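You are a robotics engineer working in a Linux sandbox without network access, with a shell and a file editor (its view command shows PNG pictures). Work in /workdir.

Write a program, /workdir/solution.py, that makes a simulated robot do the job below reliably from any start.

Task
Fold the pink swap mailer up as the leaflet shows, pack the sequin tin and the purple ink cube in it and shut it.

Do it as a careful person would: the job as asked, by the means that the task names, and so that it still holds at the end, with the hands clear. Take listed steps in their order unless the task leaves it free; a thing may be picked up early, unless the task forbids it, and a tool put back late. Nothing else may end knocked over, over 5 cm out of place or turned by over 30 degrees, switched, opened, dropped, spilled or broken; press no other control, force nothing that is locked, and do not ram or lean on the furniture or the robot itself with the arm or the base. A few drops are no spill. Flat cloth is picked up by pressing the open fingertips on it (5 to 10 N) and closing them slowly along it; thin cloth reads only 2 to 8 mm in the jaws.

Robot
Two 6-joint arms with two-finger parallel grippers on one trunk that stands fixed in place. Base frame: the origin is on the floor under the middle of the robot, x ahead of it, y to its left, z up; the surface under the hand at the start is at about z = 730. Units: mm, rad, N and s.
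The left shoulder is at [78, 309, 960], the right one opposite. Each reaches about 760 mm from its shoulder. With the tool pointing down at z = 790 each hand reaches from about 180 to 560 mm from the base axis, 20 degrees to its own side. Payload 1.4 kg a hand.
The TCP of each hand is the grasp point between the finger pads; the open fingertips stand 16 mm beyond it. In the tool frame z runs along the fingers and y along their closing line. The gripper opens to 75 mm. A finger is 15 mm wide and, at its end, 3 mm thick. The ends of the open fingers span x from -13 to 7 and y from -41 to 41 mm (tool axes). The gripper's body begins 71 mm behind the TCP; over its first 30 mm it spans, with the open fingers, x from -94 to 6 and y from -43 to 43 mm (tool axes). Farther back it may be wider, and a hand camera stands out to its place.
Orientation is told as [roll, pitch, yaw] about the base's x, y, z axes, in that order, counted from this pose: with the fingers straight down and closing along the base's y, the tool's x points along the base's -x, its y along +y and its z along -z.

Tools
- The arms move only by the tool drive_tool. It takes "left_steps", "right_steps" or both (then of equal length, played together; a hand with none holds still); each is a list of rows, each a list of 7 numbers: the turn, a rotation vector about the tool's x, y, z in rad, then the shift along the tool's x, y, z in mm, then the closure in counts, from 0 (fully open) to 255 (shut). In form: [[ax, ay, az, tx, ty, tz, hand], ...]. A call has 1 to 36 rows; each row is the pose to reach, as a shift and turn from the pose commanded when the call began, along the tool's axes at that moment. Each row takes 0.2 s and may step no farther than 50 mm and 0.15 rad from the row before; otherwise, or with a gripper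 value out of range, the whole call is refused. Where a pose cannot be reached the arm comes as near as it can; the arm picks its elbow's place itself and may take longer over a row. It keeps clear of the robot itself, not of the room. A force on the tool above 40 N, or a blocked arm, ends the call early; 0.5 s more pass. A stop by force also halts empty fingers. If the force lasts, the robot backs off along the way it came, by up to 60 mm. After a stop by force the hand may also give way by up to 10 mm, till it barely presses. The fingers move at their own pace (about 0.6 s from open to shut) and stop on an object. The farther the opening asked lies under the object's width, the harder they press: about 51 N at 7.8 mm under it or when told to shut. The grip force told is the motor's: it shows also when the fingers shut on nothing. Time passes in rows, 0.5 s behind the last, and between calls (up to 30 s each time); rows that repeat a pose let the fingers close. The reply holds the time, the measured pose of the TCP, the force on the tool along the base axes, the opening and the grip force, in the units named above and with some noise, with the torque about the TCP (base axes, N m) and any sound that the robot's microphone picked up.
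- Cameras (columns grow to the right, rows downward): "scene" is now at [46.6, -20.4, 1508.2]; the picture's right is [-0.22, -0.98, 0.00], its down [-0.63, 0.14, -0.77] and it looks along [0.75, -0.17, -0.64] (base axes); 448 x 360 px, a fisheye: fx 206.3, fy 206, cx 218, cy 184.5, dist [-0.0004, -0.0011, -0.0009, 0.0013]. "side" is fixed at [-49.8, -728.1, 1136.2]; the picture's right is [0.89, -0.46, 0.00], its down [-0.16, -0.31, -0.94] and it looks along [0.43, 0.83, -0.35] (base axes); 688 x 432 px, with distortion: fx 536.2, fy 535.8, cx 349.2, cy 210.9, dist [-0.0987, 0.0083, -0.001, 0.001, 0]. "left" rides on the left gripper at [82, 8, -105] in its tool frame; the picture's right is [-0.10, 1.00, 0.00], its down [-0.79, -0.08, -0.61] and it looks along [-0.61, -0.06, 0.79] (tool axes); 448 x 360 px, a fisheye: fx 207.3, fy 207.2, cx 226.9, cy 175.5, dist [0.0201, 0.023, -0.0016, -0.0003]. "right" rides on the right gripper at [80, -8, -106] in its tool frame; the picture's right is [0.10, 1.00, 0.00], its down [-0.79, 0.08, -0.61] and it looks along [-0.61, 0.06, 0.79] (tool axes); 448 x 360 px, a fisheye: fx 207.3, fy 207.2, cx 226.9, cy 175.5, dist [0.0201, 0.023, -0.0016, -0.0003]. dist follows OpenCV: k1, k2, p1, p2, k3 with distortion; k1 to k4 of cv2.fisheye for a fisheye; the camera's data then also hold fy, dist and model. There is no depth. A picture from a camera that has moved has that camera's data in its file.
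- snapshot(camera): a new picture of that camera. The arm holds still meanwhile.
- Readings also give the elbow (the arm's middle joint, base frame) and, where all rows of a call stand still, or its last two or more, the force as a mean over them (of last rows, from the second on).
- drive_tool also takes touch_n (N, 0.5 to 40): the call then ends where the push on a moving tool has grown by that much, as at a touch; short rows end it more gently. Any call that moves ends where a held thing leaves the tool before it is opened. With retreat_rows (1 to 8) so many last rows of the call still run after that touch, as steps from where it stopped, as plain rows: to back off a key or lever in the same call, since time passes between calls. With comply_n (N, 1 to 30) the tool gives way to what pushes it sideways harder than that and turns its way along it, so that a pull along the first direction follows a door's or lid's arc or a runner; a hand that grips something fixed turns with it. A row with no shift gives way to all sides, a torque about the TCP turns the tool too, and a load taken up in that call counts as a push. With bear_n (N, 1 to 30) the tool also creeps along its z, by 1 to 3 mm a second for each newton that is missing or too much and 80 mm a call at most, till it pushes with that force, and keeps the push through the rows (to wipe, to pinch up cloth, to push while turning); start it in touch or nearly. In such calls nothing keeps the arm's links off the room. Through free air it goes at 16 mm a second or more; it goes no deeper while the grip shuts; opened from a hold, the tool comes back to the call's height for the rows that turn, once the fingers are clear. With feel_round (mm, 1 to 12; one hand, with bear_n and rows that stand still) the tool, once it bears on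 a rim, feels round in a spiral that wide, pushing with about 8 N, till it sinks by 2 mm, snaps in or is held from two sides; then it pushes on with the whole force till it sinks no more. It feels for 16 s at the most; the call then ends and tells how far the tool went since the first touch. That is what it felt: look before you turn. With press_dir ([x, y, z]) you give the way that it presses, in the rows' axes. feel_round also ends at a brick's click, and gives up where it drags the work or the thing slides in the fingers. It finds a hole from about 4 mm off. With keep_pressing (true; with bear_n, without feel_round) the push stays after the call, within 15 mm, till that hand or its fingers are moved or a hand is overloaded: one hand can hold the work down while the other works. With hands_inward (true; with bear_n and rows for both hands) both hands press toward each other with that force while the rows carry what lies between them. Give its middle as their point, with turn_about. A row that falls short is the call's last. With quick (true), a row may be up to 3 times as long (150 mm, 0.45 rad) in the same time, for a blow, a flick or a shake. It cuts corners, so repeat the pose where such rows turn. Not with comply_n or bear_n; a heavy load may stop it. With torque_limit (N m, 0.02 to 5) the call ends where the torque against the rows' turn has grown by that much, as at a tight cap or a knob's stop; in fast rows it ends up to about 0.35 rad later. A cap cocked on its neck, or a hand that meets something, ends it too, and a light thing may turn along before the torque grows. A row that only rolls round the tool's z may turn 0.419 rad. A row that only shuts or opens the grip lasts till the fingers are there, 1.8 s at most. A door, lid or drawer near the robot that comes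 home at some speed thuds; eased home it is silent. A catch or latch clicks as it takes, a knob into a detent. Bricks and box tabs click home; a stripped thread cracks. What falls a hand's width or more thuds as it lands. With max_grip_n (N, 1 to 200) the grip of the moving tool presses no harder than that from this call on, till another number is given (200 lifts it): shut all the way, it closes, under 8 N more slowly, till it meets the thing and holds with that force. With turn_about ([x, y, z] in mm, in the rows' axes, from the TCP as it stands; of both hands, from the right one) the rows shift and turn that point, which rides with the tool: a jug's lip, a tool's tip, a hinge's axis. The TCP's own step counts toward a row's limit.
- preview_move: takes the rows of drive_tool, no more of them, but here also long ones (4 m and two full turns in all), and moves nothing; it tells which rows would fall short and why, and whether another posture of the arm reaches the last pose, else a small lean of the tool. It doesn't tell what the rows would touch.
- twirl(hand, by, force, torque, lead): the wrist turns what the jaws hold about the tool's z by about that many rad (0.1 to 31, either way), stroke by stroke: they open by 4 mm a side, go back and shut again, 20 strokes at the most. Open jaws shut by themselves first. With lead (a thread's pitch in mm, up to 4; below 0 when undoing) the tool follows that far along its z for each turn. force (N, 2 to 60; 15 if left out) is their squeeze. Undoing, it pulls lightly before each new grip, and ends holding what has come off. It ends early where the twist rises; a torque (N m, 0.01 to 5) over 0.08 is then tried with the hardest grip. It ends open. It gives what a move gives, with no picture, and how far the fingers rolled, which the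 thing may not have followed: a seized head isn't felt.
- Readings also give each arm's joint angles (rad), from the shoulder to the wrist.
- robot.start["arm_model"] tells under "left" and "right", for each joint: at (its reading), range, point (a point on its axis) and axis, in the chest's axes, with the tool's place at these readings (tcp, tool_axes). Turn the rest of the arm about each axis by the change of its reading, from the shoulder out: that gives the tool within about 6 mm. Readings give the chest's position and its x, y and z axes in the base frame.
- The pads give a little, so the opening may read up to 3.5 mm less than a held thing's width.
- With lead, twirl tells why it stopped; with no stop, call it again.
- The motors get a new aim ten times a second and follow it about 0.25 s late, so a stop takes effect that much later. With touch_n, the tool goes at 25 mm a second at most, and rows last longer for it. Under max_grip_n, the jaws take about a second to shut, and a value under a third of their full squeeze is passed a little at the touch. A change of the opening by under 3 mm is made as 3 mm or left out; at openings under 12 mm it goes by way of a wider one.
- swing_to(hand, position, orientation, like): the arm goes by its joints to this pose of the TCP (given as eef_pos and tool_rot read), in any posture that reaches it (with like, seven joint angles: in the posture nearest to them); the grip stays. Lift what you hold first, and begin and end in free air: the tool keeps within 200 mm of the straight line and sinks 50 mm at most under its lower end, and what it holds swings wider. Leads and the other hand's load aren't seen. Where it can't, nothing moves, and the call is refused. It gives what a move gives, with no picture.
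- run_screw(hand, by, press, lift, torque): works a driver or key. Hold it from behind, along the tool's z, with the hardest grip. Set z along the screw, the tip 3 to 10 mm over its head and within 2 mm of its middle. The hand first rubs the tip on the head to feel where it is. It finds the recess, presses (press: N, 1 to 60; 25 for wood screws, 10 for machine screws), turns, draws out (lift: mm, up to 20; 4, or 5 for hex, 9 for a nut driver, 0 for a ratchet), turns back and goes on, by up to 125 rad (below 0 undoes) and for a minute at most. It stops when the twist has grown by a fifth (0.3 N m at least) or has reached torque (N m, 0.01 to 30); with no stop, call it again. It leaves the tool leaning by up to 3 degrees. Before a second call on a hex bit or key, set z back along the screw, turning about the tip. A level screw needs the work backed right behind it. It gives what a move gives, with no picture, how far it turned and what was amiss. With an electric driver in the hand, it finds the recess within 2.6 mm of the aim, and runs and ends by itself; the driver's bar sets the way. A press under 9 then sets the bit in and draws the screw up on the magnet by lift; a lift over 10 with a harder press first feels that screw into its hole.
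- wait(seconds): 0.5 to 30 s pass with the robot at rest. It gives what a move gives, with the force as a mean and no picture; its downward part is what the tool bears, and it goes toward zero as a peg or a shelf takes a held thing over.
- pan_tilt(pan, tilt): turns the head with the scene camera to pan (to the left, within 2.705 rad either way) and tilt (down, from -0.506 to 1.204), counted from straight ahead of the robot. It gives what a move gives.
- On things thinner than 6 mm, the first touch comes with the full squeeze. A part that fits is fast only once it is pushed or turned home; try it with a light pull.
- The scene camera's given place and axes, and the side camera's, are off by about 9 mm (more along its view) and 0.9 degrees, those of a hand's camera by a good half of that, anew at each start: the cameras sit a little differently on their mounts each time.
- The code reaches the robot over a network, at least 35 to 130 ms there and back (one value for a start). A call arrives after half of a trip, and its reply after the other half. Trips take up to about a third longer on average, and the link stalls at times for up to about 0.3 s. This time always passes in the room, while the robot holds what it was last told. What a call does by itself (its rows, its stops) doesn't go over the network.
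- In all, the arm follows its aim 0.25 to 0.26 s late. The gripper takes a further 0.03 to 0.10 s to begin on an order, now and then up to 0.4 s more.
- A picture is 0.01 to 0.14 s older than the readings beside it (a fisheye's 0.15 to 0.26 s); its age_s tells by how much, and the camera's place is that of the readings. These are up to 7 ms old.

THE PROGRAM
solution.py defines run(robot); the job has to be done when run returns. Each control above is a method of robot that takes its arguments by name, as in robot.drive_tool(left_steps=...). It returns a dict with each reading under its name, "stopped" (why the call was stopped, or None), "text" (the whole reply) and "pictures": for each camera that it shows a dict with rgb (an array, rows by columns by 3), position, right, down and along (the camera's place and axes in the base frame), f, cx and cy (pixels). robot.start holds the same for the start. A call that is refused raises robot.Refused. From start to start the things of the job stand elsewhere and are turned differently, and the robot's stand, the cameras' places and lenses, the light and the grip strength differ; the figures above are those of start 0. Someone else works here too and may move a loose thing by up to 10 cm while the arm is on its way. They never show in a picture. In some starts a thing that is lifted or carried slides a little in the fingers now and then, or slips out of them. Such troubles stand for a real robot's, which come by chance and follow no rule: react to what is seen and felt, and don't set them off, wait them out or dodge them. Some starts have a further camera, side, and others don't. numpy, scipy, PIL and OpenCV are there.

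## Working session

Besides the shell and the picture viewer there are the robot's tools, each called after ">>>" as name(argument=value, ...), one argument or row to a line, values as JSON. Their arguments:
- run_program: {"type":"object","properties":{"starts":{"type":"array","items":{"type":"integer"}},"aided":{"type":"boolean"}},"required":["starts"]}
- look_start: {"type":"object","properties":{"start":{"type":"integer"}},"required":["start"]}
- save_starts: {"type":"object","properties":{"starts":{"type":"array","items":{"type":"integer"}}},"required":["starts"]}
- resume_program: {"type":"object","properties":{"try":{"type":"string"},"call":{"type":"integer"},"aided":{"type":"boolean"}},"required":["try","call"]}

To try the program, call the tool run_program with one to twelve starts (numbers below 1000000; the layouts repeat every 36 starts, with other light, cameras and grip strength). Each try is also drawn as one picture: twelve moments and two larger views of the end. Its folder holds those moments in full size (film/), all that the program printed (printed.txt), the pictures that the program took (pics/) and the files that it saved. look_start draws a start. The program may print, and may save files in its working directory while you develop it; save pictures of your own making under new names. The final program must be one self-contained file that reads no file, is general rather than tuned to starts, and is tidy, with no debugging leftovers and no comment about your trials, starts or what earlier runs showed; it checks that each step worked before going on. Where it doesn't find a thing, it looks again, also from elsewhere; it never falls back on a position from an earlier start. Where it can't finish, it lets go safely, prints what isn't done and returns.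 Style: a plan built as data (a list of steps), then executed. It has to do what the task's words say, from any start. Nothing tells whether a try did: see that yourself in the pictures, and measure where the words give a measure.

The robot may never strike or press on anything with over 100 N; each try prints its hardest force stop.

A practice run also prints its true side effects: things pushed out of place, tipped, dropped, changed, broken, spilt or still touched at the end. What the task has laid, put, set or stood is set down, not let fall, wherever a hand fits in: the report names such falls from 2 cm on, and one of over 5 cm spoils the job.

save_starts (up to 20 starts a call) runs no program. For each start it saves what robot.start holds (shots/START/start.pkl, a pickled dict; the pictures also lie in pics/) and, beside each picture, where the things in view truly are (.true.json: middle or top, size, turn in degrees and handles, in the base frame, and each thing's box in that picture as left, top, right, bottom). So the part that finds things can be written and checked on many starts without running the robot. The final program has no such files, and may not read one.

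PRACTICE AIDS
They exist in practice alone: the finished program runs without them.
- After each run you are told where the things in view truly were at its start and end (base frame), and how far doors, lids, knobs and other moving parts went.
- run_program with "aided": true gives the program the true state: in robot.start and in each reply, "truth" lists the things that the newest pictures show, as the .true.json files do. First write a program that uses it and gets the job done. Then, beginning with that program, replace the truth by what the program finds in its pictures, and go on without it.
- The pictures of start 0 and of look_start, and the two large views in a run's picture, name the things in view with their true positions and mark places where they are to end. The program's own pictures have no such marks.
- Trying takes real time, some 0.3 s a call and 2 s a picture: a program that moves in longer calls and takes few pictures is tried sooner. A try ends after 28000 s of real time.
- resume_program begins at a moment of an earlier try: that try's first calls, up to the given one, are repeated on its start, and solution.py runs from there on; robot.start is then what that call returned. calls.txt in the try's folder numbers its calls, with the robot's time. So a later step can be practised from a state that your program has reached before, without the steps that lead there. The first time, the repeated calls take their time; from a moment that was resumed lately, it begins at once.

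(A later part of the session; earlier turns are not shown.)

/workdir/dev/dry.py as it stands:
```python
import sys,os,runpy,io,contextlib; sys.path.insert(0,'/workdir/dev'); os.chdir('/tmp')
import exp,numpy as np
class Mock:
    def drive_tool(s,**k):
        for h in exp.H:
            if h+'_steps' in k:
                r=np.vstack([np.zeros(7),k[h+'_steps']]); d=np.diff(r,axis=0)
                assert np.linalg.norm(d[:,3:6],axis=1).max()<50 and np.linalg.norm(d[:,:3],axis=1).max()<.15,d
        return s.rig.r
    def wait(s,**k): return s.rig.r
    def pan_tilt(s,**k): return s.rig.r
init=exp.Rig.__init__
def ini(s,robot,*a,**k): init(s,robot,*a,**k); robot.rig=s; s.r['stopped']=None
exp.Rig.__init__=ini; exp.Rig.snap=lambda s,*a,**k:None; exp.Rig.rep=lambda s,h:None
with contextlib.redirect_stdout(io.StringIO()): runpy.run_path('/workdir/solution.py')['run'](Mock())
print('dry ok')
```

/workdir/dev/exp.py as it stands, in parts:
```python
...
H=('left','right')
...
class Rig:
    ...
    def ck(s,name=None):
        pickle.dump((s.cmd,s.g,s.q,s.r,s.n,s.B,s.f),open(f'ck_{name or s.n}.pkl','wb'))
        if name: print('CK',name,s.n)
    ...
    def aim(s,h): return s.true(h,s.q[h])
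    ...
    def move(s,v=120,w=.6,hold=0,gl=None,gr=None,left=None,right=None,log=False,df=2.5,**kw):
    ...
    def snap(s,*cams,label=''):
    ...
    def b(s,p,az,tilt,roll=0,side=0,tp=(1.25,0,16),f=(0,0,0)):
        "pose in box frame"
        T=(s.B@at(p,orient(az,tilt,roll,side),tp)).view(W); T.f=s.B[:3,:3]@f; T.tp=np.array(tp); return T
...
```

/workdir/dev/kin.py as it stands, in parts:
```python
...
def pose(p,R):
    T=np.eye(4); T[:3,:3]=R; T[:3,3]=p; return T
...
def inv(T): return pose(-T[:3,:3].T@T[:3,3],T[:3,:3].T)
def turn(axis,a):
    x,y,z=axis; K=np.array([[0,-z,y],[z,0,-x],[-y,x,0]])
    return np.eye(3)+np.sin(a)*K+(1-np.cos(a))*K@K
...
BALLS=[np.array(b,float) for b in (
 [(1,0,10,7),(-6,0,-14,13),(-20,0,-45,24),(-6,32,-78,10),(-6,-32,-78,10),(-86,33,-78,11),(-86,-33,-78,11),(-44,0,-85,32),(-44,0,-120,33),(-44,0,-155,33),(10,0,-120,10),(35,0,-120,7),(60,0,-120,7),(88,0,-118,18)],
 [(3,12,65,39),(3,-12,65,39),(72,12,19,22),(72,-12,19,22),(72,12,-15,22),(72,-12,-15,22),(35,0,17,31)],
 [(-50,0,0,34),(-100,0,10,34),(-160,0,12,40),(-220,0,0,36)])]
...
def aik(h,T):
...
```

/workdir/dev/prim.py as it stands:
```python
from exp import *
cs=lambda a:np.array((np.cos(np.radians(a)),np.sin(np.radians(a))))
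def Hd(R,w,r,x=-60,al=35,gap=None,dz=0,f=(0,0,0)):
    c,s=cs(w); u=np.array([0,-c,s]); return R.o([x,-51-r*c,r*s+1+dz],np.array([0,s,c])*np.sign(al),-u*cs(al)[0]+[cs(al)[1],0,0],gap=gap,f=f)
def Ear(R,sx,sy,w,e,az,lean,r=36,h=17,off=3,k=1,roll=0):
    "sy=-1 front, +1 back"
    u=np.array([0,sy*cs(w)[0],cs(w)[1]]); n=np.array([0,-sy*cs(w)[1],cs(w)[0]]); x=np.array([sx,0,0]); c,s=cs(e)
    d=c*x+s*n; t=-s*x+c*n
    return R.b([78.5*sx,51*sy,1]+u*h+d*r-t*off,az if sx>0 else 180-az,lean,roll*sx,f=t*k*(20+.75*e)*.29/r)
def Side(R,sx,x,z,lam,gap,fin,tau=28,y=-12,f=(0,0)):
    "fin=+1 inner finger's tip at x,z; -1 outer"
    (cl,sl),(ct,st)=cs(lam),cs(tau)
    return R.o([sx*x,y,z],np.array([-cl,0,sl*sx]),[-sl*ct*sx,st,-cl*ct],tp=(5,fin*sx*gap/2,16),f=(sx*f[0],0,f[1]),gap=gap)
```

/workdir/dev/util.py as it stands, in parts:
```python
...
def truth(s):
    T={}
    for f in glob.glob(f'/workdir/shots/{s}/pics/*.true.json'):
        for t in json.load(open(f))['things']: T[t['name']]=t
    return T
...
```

>>> resume_program(
  try="039_start8",
  call=125,
  aided=true,
)

```text
start 8: the program ran to its end; ended at 246 s after 36 calls; force stops 0; side effects: swap box front is still touched; picture: runs/040_start8/film.png
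truly, at the start (base frame, mm): pink swap mailer middle [347.0, 42.0, 731.0], turned -96.0 degrees; sequin tin middle [397.0, -184.0, 739.0], turned -117.0 degrees; pink swap mailer inside top [351.0, 42.0, 732.0], turned -96.0 degrees; purple ink cube middle [545.0, 195.0, 739.0], turned 31.0 degrees; pink swap mailer right inner wall middle [331.0, -114.0, 731.0], turned to -0.0 degrees (shut 90.0, open 0.0); pink swap mailer right wall top middle [334.0, -88.0, 731.0], turned to -0.0 degrees (shut 90.0, open 0.0); pink swap mailer right outer wall middle [336.0, -62.0, 731.0], turned to -0.0 degrees (shut 90.0, open 0.0); pink swap mailer left inner wall middle [363.0, 198.0, 731.0], turned to -0.0 degrees (shut 90.0, open 0.0); pink swap mailer left wall top middle [360.0, 173.0, 731.0], turned to -0.0 degrees (shut 90.0, open 0.0); pink swap mailer right front ear middle [264.0, -50.0, 731.0], turned to -0.0 degrees (shut 90.0, open 0.0); pink swap mailer left outer wall middle [357.0, 147.0, 731.0], turned to -0.0 degrees (shut 90.0, open 0.0); pink swap mailer left front ear middle [284.0, 149.0, 731.0], turned to -0.0 degrees (shut 90.0, open 0.0); pink swap mailer right back ear middle [410.0, -65.0, 731.0], turned to 0.0 degrees (shut 90.0, open 0.0); pink swap mailer left back ear middle [430.0, 134.0, 731.0], turned to 0.0 degrees (shut 90.0, open 0.0); pink swap mailer front wall middle [273.0, 50.0, 731.0], turned to 0.0 degrees (shut 90.0, open 0.0); pink swap mailer right lid wing middle [488.0, -63.0, 731.0], turned to 0.0 degrees (shut 90.0, open 0.0)
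truly, at the end (base frame, mm): pink swap mailer middle [445.0, 5.0, 731.0], turned -89.0 degrees; sequin tin middle [561.0, -282.0, 739.0], turned -117.0 degrees; pink swap mailer inside top [449.0, 5.0, 732.0], turned -89.0 degrees; purple ink cube middle [499.0, 342.0, 739.0], turned 42.0 degrees; pink swap mailer left front ear middle [392.0, 105.0, 754.0], turned to 0.1 degrees (shut 90.0, open 0.0); pink swap mailer right inner wall middle [446.0, -87.0, 789.0], turned to 32.5 degrees (shut 90.0, open 0.0); pink swap mailer right wall top middle [446.0, -105.0, 771.0], turned to 54.9 degrees (shut 90.0, open 0.0); pink swap mailer right front ear middle [415.0, -74.0, 755.0], turned to 88.4 degrees (shut 90.0, open 0.0); pink swap mailer front wall middle [393.0, 4.0, 755.0], turned to 87.4 degrees (shut 90.0, open 0.0); pink swap mailer left outer wall middle [444.0, 110.0, 731.0], turned to 0.5 degrees (shut 90.0, open 0.0); pink swap mailer right outer wall middle [446.0, -91.0, 750.0], turned to 51.4 degrees (shut 90.0, open 0.0); pink swap mailer right lid wing middle [513.0, -77.0, 827.0], turned to 53.0 degrees (shut 90.0, open 0.0); pink swap mailer left wall top middle [443.0, 136.0, 732.0], turned to -0.0 degrees (shut 90.0, open 0.0); pink swap mailer right back ear middle [507.0, -95.0, 751.0], turned to -1.3 degrees (shut 90.0, open 0.0); pink swap mailer left inner wall middle [443.0, 162.0, 732.0], turned to -0.0 degrees (shut 90.0, open 0.0); pink swap mailer left back ear middle [505.0, 106.0, 751.0], turned to -1.3 degrees (shut 90.0, open 0.0)
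truly, parts that move: pink swap mailer right inner wall turns from 90 (shut) to 0 (open) degrees: -0 at the start, -0.6 to 64.6 on the way, 32.5 at the end; pink swap mailer right wall top turns from 90 (shut) to 0 (open) degrees: -0 at the start, -0.4 to 103.5 on the way, 54.9 at the end; pink swap mailer right outer wall turns from 90 (shut) to 0 (open) degrees: -0 at the start, -0 to 90.8 on the way, 51.4 at the end; pink swap mailer left inner wall turns from 90 (shut) to 0 (open) degrees: -0 at the start, -0 to -0 on the way, -0 at the end; pink swap mailer left wall top turns from 90 (shut) to 0 (open) degrees: -0 at the start, -0 to -0 on the way, -0 at the end; pink swap mailer right front ear turns from 90 (shut) to 0 (open) degrees: -0 at the start, -0 to 161.6 on the way, 88.4 at the end; pink swap mailer left outer wall turns from 90 (shut) to 0 (open) degrees: -0 at the start, -0.1 to 0.5 on the way, 0.5 at the end; pink swap mailer left front ear turns from 90 (shut) to 0 (open) degrees: -0 at the start, -0 to 0.1 on the way, 0.1 at the end
  r aim [ 48.8 -31.   18.7] dev [-0.7 -5.   0.2] [-0.9  0.1 -0.1] F [ 0.6 -0.8  0.5] gap 0.0
129  ([443.0, -2.0, 731.0], -90.0, 0) BW=76 FW=87 LBE=-1 RBE=-1 RFE=161
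132  ([443.0, -2.0, 732.0], -90.0, 0) FW=87 LBE=-1 RBE=-1
  r aim [48.8 34.8 22.2] dev [-1.6  7.8  7.5] [ 1.7  0.7 -0.4] F [ 0.9 -0.4  1.5] gap 0.0
135  ([446.0, 6.0, 731.0], -89.0, 0) BW=57 FW=87 L=17 RBE=-1 RFE=91 RLW=110
138  ([446.0, 5.0, 731.0], -89.0, 0) FW=87 LBE=-1 RBE=-1 RFE=91 RLW=53
CK ears 138
142  ([441.0, 8.0, 743.0], -89.0, 12) BW=62 FW=76 LBE=-1 RBE=-1 RFE=91 ROW=1
CK under 143
  r aim [ 75. -12.  68.] dev [ 2.1  0.5 -1.7] [ 0.  -0.  -0.4] F [ 2.4 -0.  -0.3] gap 45.0
146  ([443.0, 4.0, 731.0], -90.0, 0) FW=87 LBE=-1 RBE=-1 RFE=91 RIW=8 RLW=53 ROW=90 RWT=10
  r aim [ 82. -12.  35.] dev [-0.2 -0.5 -0.1] [-0.1  0.   0.1] F [ 2.  -0.8  1.1] gap 45.0
149  ([443.0, 4.0, 731.0], -89.0, 0) BW=63 FW=87 RBE=-1 RFE=97 RIW=12 RLW=53 ROW=90 RWT=41
  r aim [ 82. -12.  33.] dev [-3.  -0.3  1.4] [ 0.3  0.8 -0.1] F [ 2.4 -2.1  2.1] gap 35.2
152  ([444.0, 5.0, 731.0], -89.0, 0) BW=63 FW=87 RBE=-1 RFE=96 RIW=16 RLW=53 ROW=90 RWT=98
  r aim [ 82. -12.  16.] dev [-3.7  4.5 10.4] [1.1 0.3 0.2] F [ 2.9 -3.1  4.5] gap 14.0
155  ([445.0, 6.0, 731.0], -89.0, 0) BW=63 FW=87 RBE=-1 RFE=92 RIW=56 RLW=53 ROW=90 RWT=103
  r aim [ 78.5 -12.   16. ] dev [-6.7  4.3 10.3] [1.  1.  0.2] F [ 2.9 -1.7  3.2] gap 12.5
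158  ([445.0, 6.0, 731.0], -89.0, 0) BW=63 FW=87 RBE=-1 RFE=91 RIW=64 RLW=53 ROW=90 RWT=97
161  ([445.0, 5.0, 731.0], -89.0, 0) FW=87 LBE=-1 RBE=-1 RFE=88 RIW=32 RLW=53 ROW=51 RWT=54
```

View /workdir/dev/sheet.jpg

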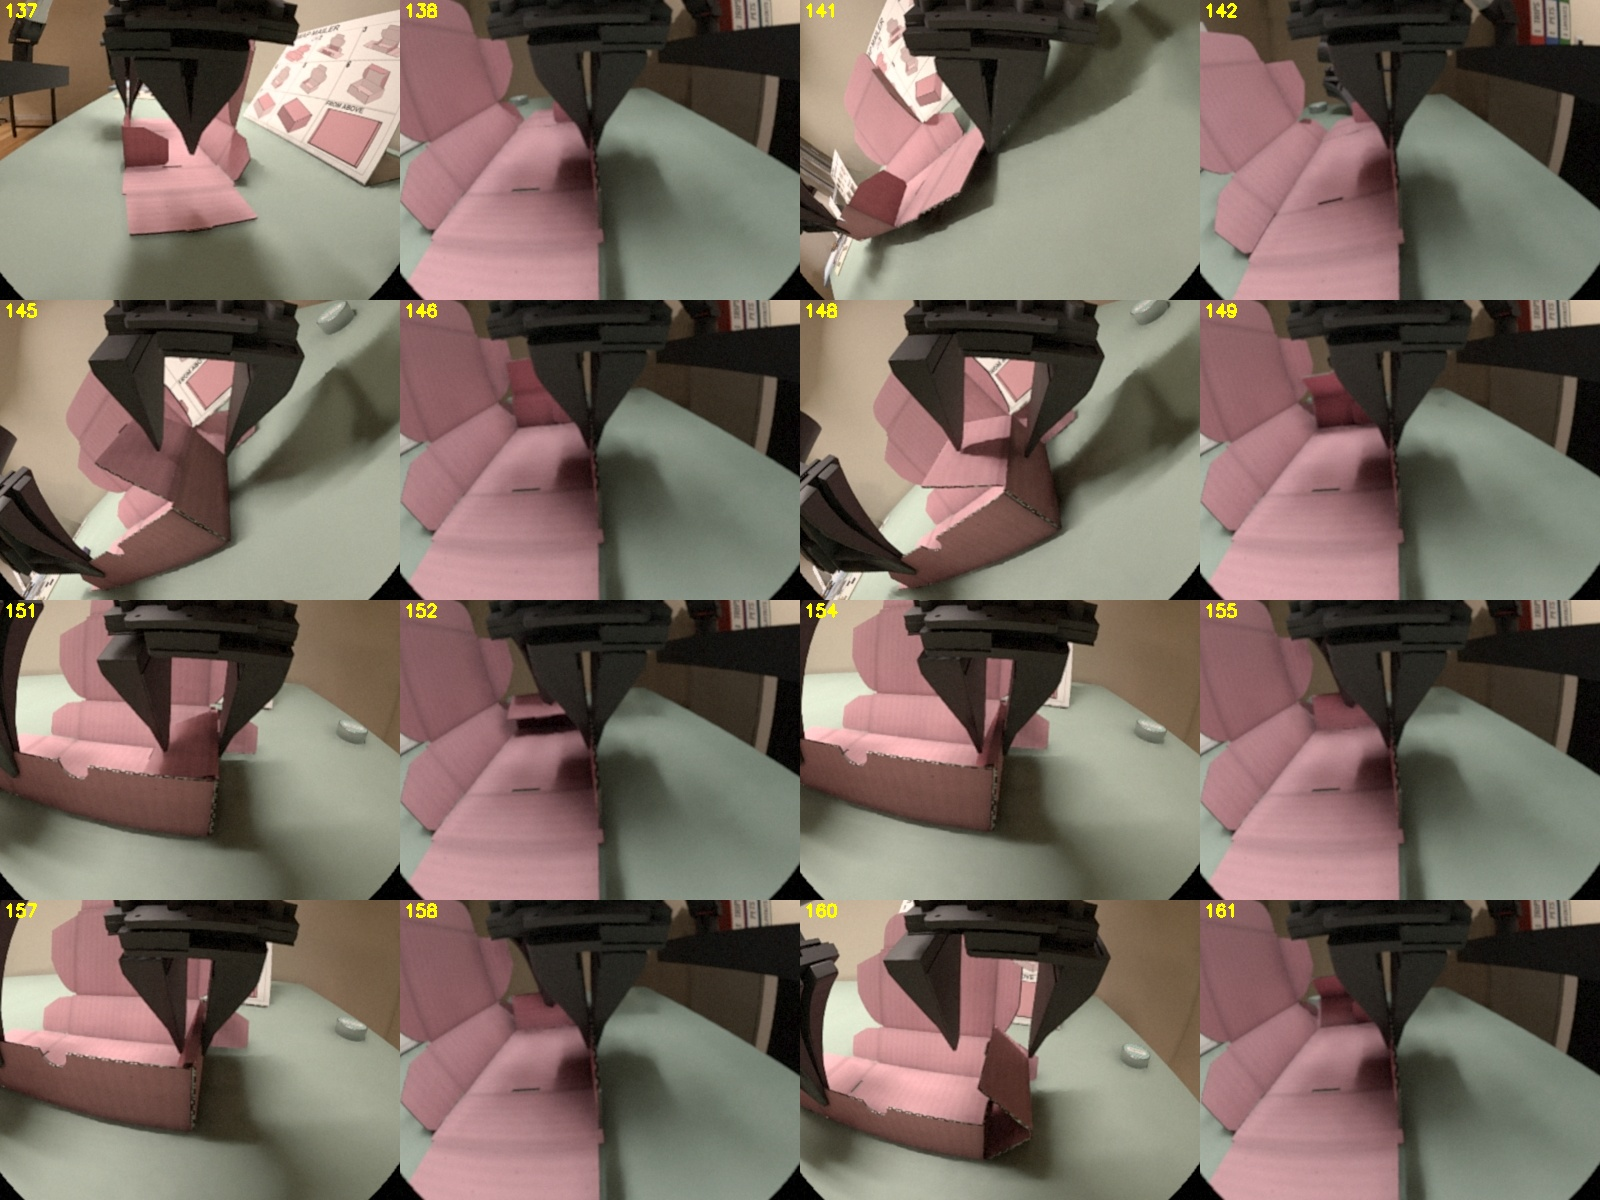

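```bash
cd /workdir
cat > dev/box.py <<'E'
from kin import *
import cv2
def mirror(P): return [(-x,y) for x,y in P[::-1]]
def whole(P): return P+mirror(P)
PANELS={'base':(None,None,whole([(80.8,-51),(80.8,51)])),
 'front':('base',(0,-51),whole([(4.5,-89),(10.3,-95),(11,-98.7),(78.5,-98.7),(78.5,-51)])),
 'back':('base',(0,51),whole([(78.5,51),(78.5,99)])),
 'lid':('back',(0,99),whole([(72.3,99),(72.3,198.5)])),
 'tuck':('lid',(0,198.5),whole([(67.8,198.5),(67.8,218),(65.2,227.9),(60.5,234.3),(54.5,238.3),(46,240.4)]))}
EAR=[(78.5,53),(121,53),(124.4,57),(124.4,82),(100,96),(78.5,97.5)]
for n,s in (('R',1),('L',-1)):
    for k,(par,x,P) in {'front ear':('front',78.5,[(x,-y) for x,y in EAR[::-1]]),'back ear':('back',78.5,EAR),
      'wing':('lid',72.3,[(72.3,101),(85.3,106),(93,113.1),(99.6,121.7),(105.3,130.8),(111.6,143),(111.6,180),(72.3,193.5)]),
      'outer':('base',80.8,[(80.8,-52),(128.8,-52),(128.8,52),(80.8,52)]),'top':(n+'outer',128.8,[(128.8,-49),(133.7,-49),(133.7,49),(128.8,49)]),
      'inner':(n+'top',133.7,[(133.7,-48.7),(179,-45.8),(179,45.8),(133.7,48.7)])}.items():
        PANELS[n+k]=(par,(s*x,0),P if s>0 else mirror(P))
def place(ang):
    F={'base':pose([0,0,.75],np.eye(3))}
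    for k,(par,h,P) in PANELS.items():
        if par:
            c=np.array([*h,0.]); R=turn(np.cross(c/np.linalg.norm(c),[0,0,1]),np.radians(ang.get(k,0))); F[k]=F[par]@pose(c-R@c,R)
    return F
def hand_pts(gap):
    P=[]
    for s in np.r_[0:30:2.,30:88:4.]:
        t=np.interp(s,[0,28,68,87],[2.4,7.5,24,28])
        for x in np.linspace(-4-.95*s,6.5,4+int(s/4)):
            for y in np.linspace(0,t,2+int(t/5)): P+=[(x,min(gap/2+y,max(43,gap/2+12)),16-s),(x,-min(gap/2+y,max(43,gap/2+12)),16-s)]
    P+=[(x,y,z) for x in np.linspace(-94,6,21) for y in np.linspace(-43,43,19) for z in (-71,-80,-90)]
    d=np.random.default_rng(0).normal(size=(120,3)); d/=np.linalg.norm(d,axis=1)[:,None]
    return np.vstack([P]+[b[:3]+b[3]*d for b in BALLS[0][7:]])
def clear(T,gap,ang):
    "T: tool in box frame -> distance to each panel"
    X=hand_pts(gap)@T[:3,:3].T+T[:3,3]; out={'table':X[:,2].min()}
    for k,F in place(ang).items():
        L=(X-F[:3,3])@F[:3,:3]; P=cv2.convexHull(np.float32(PANELS[k][2]))[:,0]; E=np.roll(P,-1,0)-P; N=np.c_[E[:,1],-E[:,0]]/np.linalg.norm(E,axis=1)[:,None]
        out[k]=np.hypot(np.maximum(((L[:,None,:2]-P)*N).sum(2).max(1),0),L[:,2]).min()
    return out
def show(T,gap,ang,lab='',lim=12): print(lab,{k:round(float(v)) for k,v in clear(T,gap,ang).items() if v<lim})
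E
cat > /tmp/c1.py <<'E'
import sys; sys.path.insert(0,'/workdir/dev')
from prim import *; from box import *
R=Rig(None,8,('039_start8',125))
for w,lid in ((77,16),(85,5)):
  for e,az in ((-20,195),(0,195),(30,195),(60,185),(90,160),(120,135),(150,115)):
    T=Ear(R,1,1,w,e,az,48,roll=90,r=37,h=18)
    show(inv(R.B)@T,0,{'back':w,'lid':lid,'front':88,'Rfront ear':88,'Rback ear':max(e,0)},(w,e,aik('right',T)[1].round(2).item(),(inv(R.B)@T)[:3,0].round(1).tolist()))
t=truth(8)
for k,v in t.items():
    if 'mailer' in k and 'left' not in k: print(k[17:],v.get('size'))
E
python3 /tmp/c1.py
```

```text
(77, -20, -0.84, [-0.3, 1.0, -0.0]) {'Rback ear': 0}
(77, 0, -0.83, [-0.3, 1.0, -0.0]) {'Rback ear': 0}
(77, 30, -0.85, [-0.3, 1.0, -0.0]) {'Rback ear': 0}
(77, 60, -0.98, [-0.1, 1.0, -0.0]) {'Rback ear': 1}
(77, 90, -0.21, [0.3, 0.9, -0.0]) {'Rfront ear': 7, 'Rback ear': 0}
(77, 120, 0.33, [0.7, 0.7, -0.0]) {'front': 1, 'Rfront ear': 1, 'Rback ear': 0}
(77, 150, 0.67, [0.9, 0.4, -0.0]) {'front': 2, 'Rfront ear': 2, 'Rback ear': 1}
(85, -20, -0.84, [-0.3, 1.0, -0.0]) {'Rback ear': 0}
(85, 0, -0.83, [-0.3, 1.0, -0.0]) {'Rback ear': 0}
(85, 30, -0.85, [-0.3, 1.0, -0.0]) {'Rback ear': 0}
(85, 60, -0.98, [-0.1, 1.0, -0.0]) {'Rback ear': 0}
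(85, 90, -0.21, [0.3, 0.9, -0.0]) {'Rfront ear': 3, 'Rback ear': 0}
(85, 120, 0.34, [0.7, 0.7, -0.0]) {'front': 0, 'Rfront ear': 0, 'Rback ear': 0}
(85, 150, 0.67, [0.9, 0.4, -0.0]) {'front': 0, 'Rfront ear': 3, 'Rback ear': 1}
 [161.0, 102.0, 2.0]
inside [122.0, 76.0]
right inner wall None
right wall top None
right outer wall None
right front ear None
right back ear None
front wall None
right lid wing None
```

```bash
cd /workdir && cat >> dev/box.py <<'E'
import functools
hand_pts=functools.lru_cache(hand_pts)
HULL={}
for k in PANELS:
    P=cv2.convexHull(np.float32(PANELS[k][2]))[:,0]; E=np.roll(P,-1,0)-P; N=np.c_[E[:,1],-E[:,0]]/np.linalg.norm(E,axis=1)[:,None]; HULL[k]=N,(N*P).sum(1)
def score(T,gap,F,target,stride=3):
    Hp=hand_pts(gap)[::stride]; X=Hp@T[:3,:3].T+T[:3,3]; s=16-Hp[:,2]; out={'table':X[s>20,2].min()}
    for k,f in F.items():
        L=(X-f[:3,3])@f[:3,:3]; N,b=HULL[k]; d=np.hypot(np.maximum((L[:,:2]@N.T-b).max(1),0),L[:,2])
        out[k]=d[s>20].min()*1.5 if k in target else d.min()
    return out
E
cat > /tmp/c1.py <<'E'
import sys; sys.path.insert(0,'/workdir/dev')
from prim import *; from box import *
R=Rig(None,8,('039_start8',125))
for e in (0,45,90,120,150):
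    F={k:v for k,v in place({'back':80,'lid':8,'front':88,'Rfront ear':88,'Rback ear':e}).items() if k in('Rwing','Rback ear','Rfront ear','lid','front','tuck')}
    L=[]
    for az in range(105,230,15):
      for lean in (25,35,45,55):
        for roll in range(-135,1,15):
            T=Ear(R,1,1,80,e,az,lean,roll=roll,r=37,h=18,off=4); m=aik('right',T)[1]
            if m>.2:
                o=score(inv(R.B)@T,0,F,['Rback ear']); k=min(o,key=o.get); L.append((round(o[k]),az,lean,roll,k[:5],round(float(m),1)))
    print(e,sorted(L)[::-1][:7])
E
python3 /tmp/c1.py
```

```text
Traceback (most recent call last):
  File "/tmp/c1.py", line 12, in <module>
    o=score(inv(R.B)@T,0,F,['Rback ear']); k=min(o,key=o.get); L.append((round(o[k]),az,lean,roll,k[:5],round(float(m),1)))
                                                                         ~~~~~^^^^^^
TypeError: type W doesn't define __round__ method
```

```bash
cd /workdir && sed -i 's/o=score(inv(R.B)@T/o=score(np.asarray(inv(R.B)@T)/' /tmp/c1.py && python3 /tmp/c1.py
```

```text
0 [(17, 105, 55, -45, 'Rback', 0.7), (17, 105, 55, -60, 'Rback', 0.7), (17, 105, 55, -75, 'Rback', 0.6), (17, 105, 55, -90, 'Rback', 0.5), (16, 105, 55, -30, 'table', 0.7), (15, 120, 55, -30, 'Rback', 0.8), (15, 120, 55, -60, 'Rback', 0.7)]
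45 [(20, 195, 55, -75, 'Rback', 0.4), (20, 195, 55, -90, 'Rback', 0.4), (20, 195, 55, -105, 'Rback', 0.3), (18, 195, 45, -135, 'Rback', 0.5), (18, 180, 55, -75, 'Rback', 0.6), (17, 195, 45, -90, 'Rback', 0.5), (17, 195, 45, -105, 'Rback', 0.5)]
90 [(19, 165, 45, 0, 'Rfron', 0.9), (18, 180, 55, -105, 'Rfron', 0.6), (18, 180, 45, -120, 'Rfron', 0.8), (18, 180, 45, -135, 'Rfron', 0.8), (18, 165, 55, -90, 'Rfron', 0.7), (18, 165, 55, -105, 'Rfron', 0.7), (18, 165, 45, -105, 'Rfron', 0.8)]
120 [(19, 165, 45, -135, 'Rfron', 0.7), (19, 150, 35, -135, 'Rback', 0.4), (18, 165, 45, -120, 'Rwing', 0.9), (18, 150, 35, -120, 'Rfron', 0.6), (17, 165, 55, -105, 'Rfron', 0.7), (16, 165, 55, -120, 'table', 0.7), (16, 135, 35, -120, 'Rfron', 0.3)]
150 [(21, 105, 45, 0, 'Rfron', 1.0), (19, 105, 45, -15, 'Rfron', 1.0), (19, 105, 35, -90, 'Rfron', 0.3), (18, 135, 35, -120, 'Rfron', 0.3), (18, 105, 45, -30, 'Rfron', 1.0), (18, 105, 35, -75, 'Rwing', 0.6), (18, 105, 25, -90, 'Rback', 0.3)]
```

```bash
cd /workdir && cat >> dev/prim.py <<'E'
def ears(R,h,wb=77):
    sx=1 if h=='right' else -1
    b=lambda p,az,lean,roll=0:R.b([p[0]*sx,*p[1:]],az if sx>0 else 180-az,lean,roll*sx)
    BE=lambda e,**k:Ear(R,sx,1,wb,e,np.interp(e,[45,90,120,150],[195,178,160,130]),np.interp(e,[90,150],[50,35]),roll=-105,**k)
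    R.move(**{h:[b([170,30,60],190,48,-105),b([160,85,25],195,50,-105)],'g'+h[0]:255})
    R.move(**{h:[BE(0,off=20,k=0)]+[BE(e) for e in (0,30,60,90,120,145)]},v=70,hold=10,log=True); R.snap(h)
    R.move(**{h:[BE(e,k=0,off=6) for e in (120,90,60)]+[b([150,0,40],180,45,-90),b([150,-85,30],130,35)]}); R.snap(h)
    R.move(**{h:[Ear(R,sx,-1,88,0,130,35,off=18,k=0)]+[Ear(R,sx,-1,88,e,130+e*.42,35) for e in (0,30,60,90,120,142)]},v=70,hold=10,log=True)
    R.move(**{h:[Ear(R,sx,-1,88,e,180,35,k=0,off=6) for e in (120,90,60)]+[b([150,-20,50],170,40)]}); R.snap(*H)
def side(R,h):
    sx=1 if h=='right' else -1; o=H[h=='left']
    L0=R.aim(o); L1=L0.copy(); L1[2,3]+=30; B=R.B
    S=lambda *a,**k:Side(R,sx,*a,**k)
    R.move(**{o:[L1,L1],h:[S(215,50,50,0,0,tau=10),S(215,10,50,0,0,tau=10)]})
    R.move(**{h:[S(200,5,50,0,0,tau=10),S(166,5,50,0,0,tau=10)]})
    R.move(**{o:[L0],h:[S(165,22,50,0,0,tau=15)]})
    R.move(**{h:[S(150,50,50,0,0,tau=20,f=(-.3,.3)),S(125,72,50,0,0,f=(-.5,.2)),S(100,82,50,20,1,f=(-.8,0)),S(75,80,50,48,1,f=(-.8,-.5))]},v=70); R.snap(*H); R.B=B
    R.move(**{h:[S(83,38,50,50,-1,f=(-1.5,-.7)),S(83,38,25,45,-1,f=(-1,-1)),S(83,33,0,36,-1,f=(-1,-1))]},v=50,log=True); R.snap(*H); R.B=B
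    R.move(**{h:[S(83,22,0,30,-1,f=(-.5,-1.5)),S(83,14,0,22,-1,f=(-.5,-1.5))]},v=30,log=True); R.snap(*H); R.B=B
    R.move(**{h:[S(78.5,14,0,3,0,f=(-.5,-1))]},hold=5,log=True); R.snap(*H); R.B=B
E
cat > solution.py <<'E'
import sys; sys.path.insert(0,'/workdir/dev')
from prim import *
def run(robot):
    R=Rig(robot,8,('039_start8',125))
    ears(R,'right'); R.ck('ears'); side(R,'right'); R.ck('side')
    R.move(right=[Side(R,1,78.5,16,0,50,0),Side(R,1,78.5,80,0,50,0)],v=60); R.snap('right','left')
E
python3 dev/dry.py
```

```text
Traceback (most recent call last):
  File "/workdir/dev/dry.py", line 15, in <module>
    with contextlib.redirect_stdout(io.StringIO()): runpy.run_path('/workdir/solution.py')['run'](Mock())
                                                    ~~~~~~~~~~~~~~~~~~~~~~~~~~~~~~~~~~~~~~~~~~~~~^^^^^^^^
  File "/workdir/solution.py", line 5, in run
    ears(R,'right'); R.ck('ears'); side(R,'right'); R.ck('side')
    ~~~~^^^^^^^^^^^
  File "/workdir/dev/prim.py", line 18, in ears
    R.move(**{h:[b([170,30,60],190,48,-105),b([160,85,25],195,50,-105)],'g'+h[0]:255})
    ~~~~~~^^^^^^^^^^^^^^^^^^^^^^^^^^^^^^^^^^^^^^^^^^^^^^^^^^^^^^^^^^^^^^^^^^^^^^^^^^^^
  File "/workdir/dev/exp.py", line 50, in move
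    s.q[h]=s.ik(h,lerp(P[i],P[i+1],k/n),s.q[h])
           ~~~~^^^^^^^^^^^^^^^^^^^^^^^^^^^^^^^^
  File "/workdir/dev/exp.py", line 36, in ik
    if e>.5: raise RuntimeError(f'no ik {h} {T[:3,3]} {q} {e}')
             ^^^^^^^^^^^^^^^^^^^^^^^^^^^^^^^^^^^^^^^^^^^^^^^^^^
RuntimeError: no ik right [ 513.69 -177.06  776.85] [ 0.01  1.53  0.36  1.49  0.73 -0.07] 7.285826107310854
```

```bash
cd /workdir && ls && ls dev && wc -l dev/*.py && cat solution.py
```

```text
dev
pics
runs
shots
solution.py
start0
__pycache__
box.py
cal.pkl
cal1.py
cal2.py
cal3.py
coll.pkl
collfit.py
dry.py
exp.py
fing.py
kin.py
prim.py
sheet.jpg
stiff.txt
study.txt
tmpl.py
util.py
v1.py
   50 dev/box.py
   28 dev/cal1.py
   36 dev/cal2.py
   69 dev/cal3.py
   38 dev/collfit.py
   16 dev/dry.py
  118 dev/exp.py
   38 dev/fing.py
   65 dev/kin.py
   33 dev/prim.py
   58 dev/tmpl.py
   55 dev/util.py
   30 dev/v1.py
  634 total
import sys; sys.path.insert(0,'/workdir/dev')
from prim import *
def run(robot):
    R=Rig(robot,8,('039_start8',125))
    ears(R,'right'); R.ck('ears'); side(R,'right'); R.ck('side')
    R.move(right=[Side(R,1,78.5,16,0,50,0),Side(R,1,78.5,80,0,50,0)],v=60); R.snap('right','left')
```

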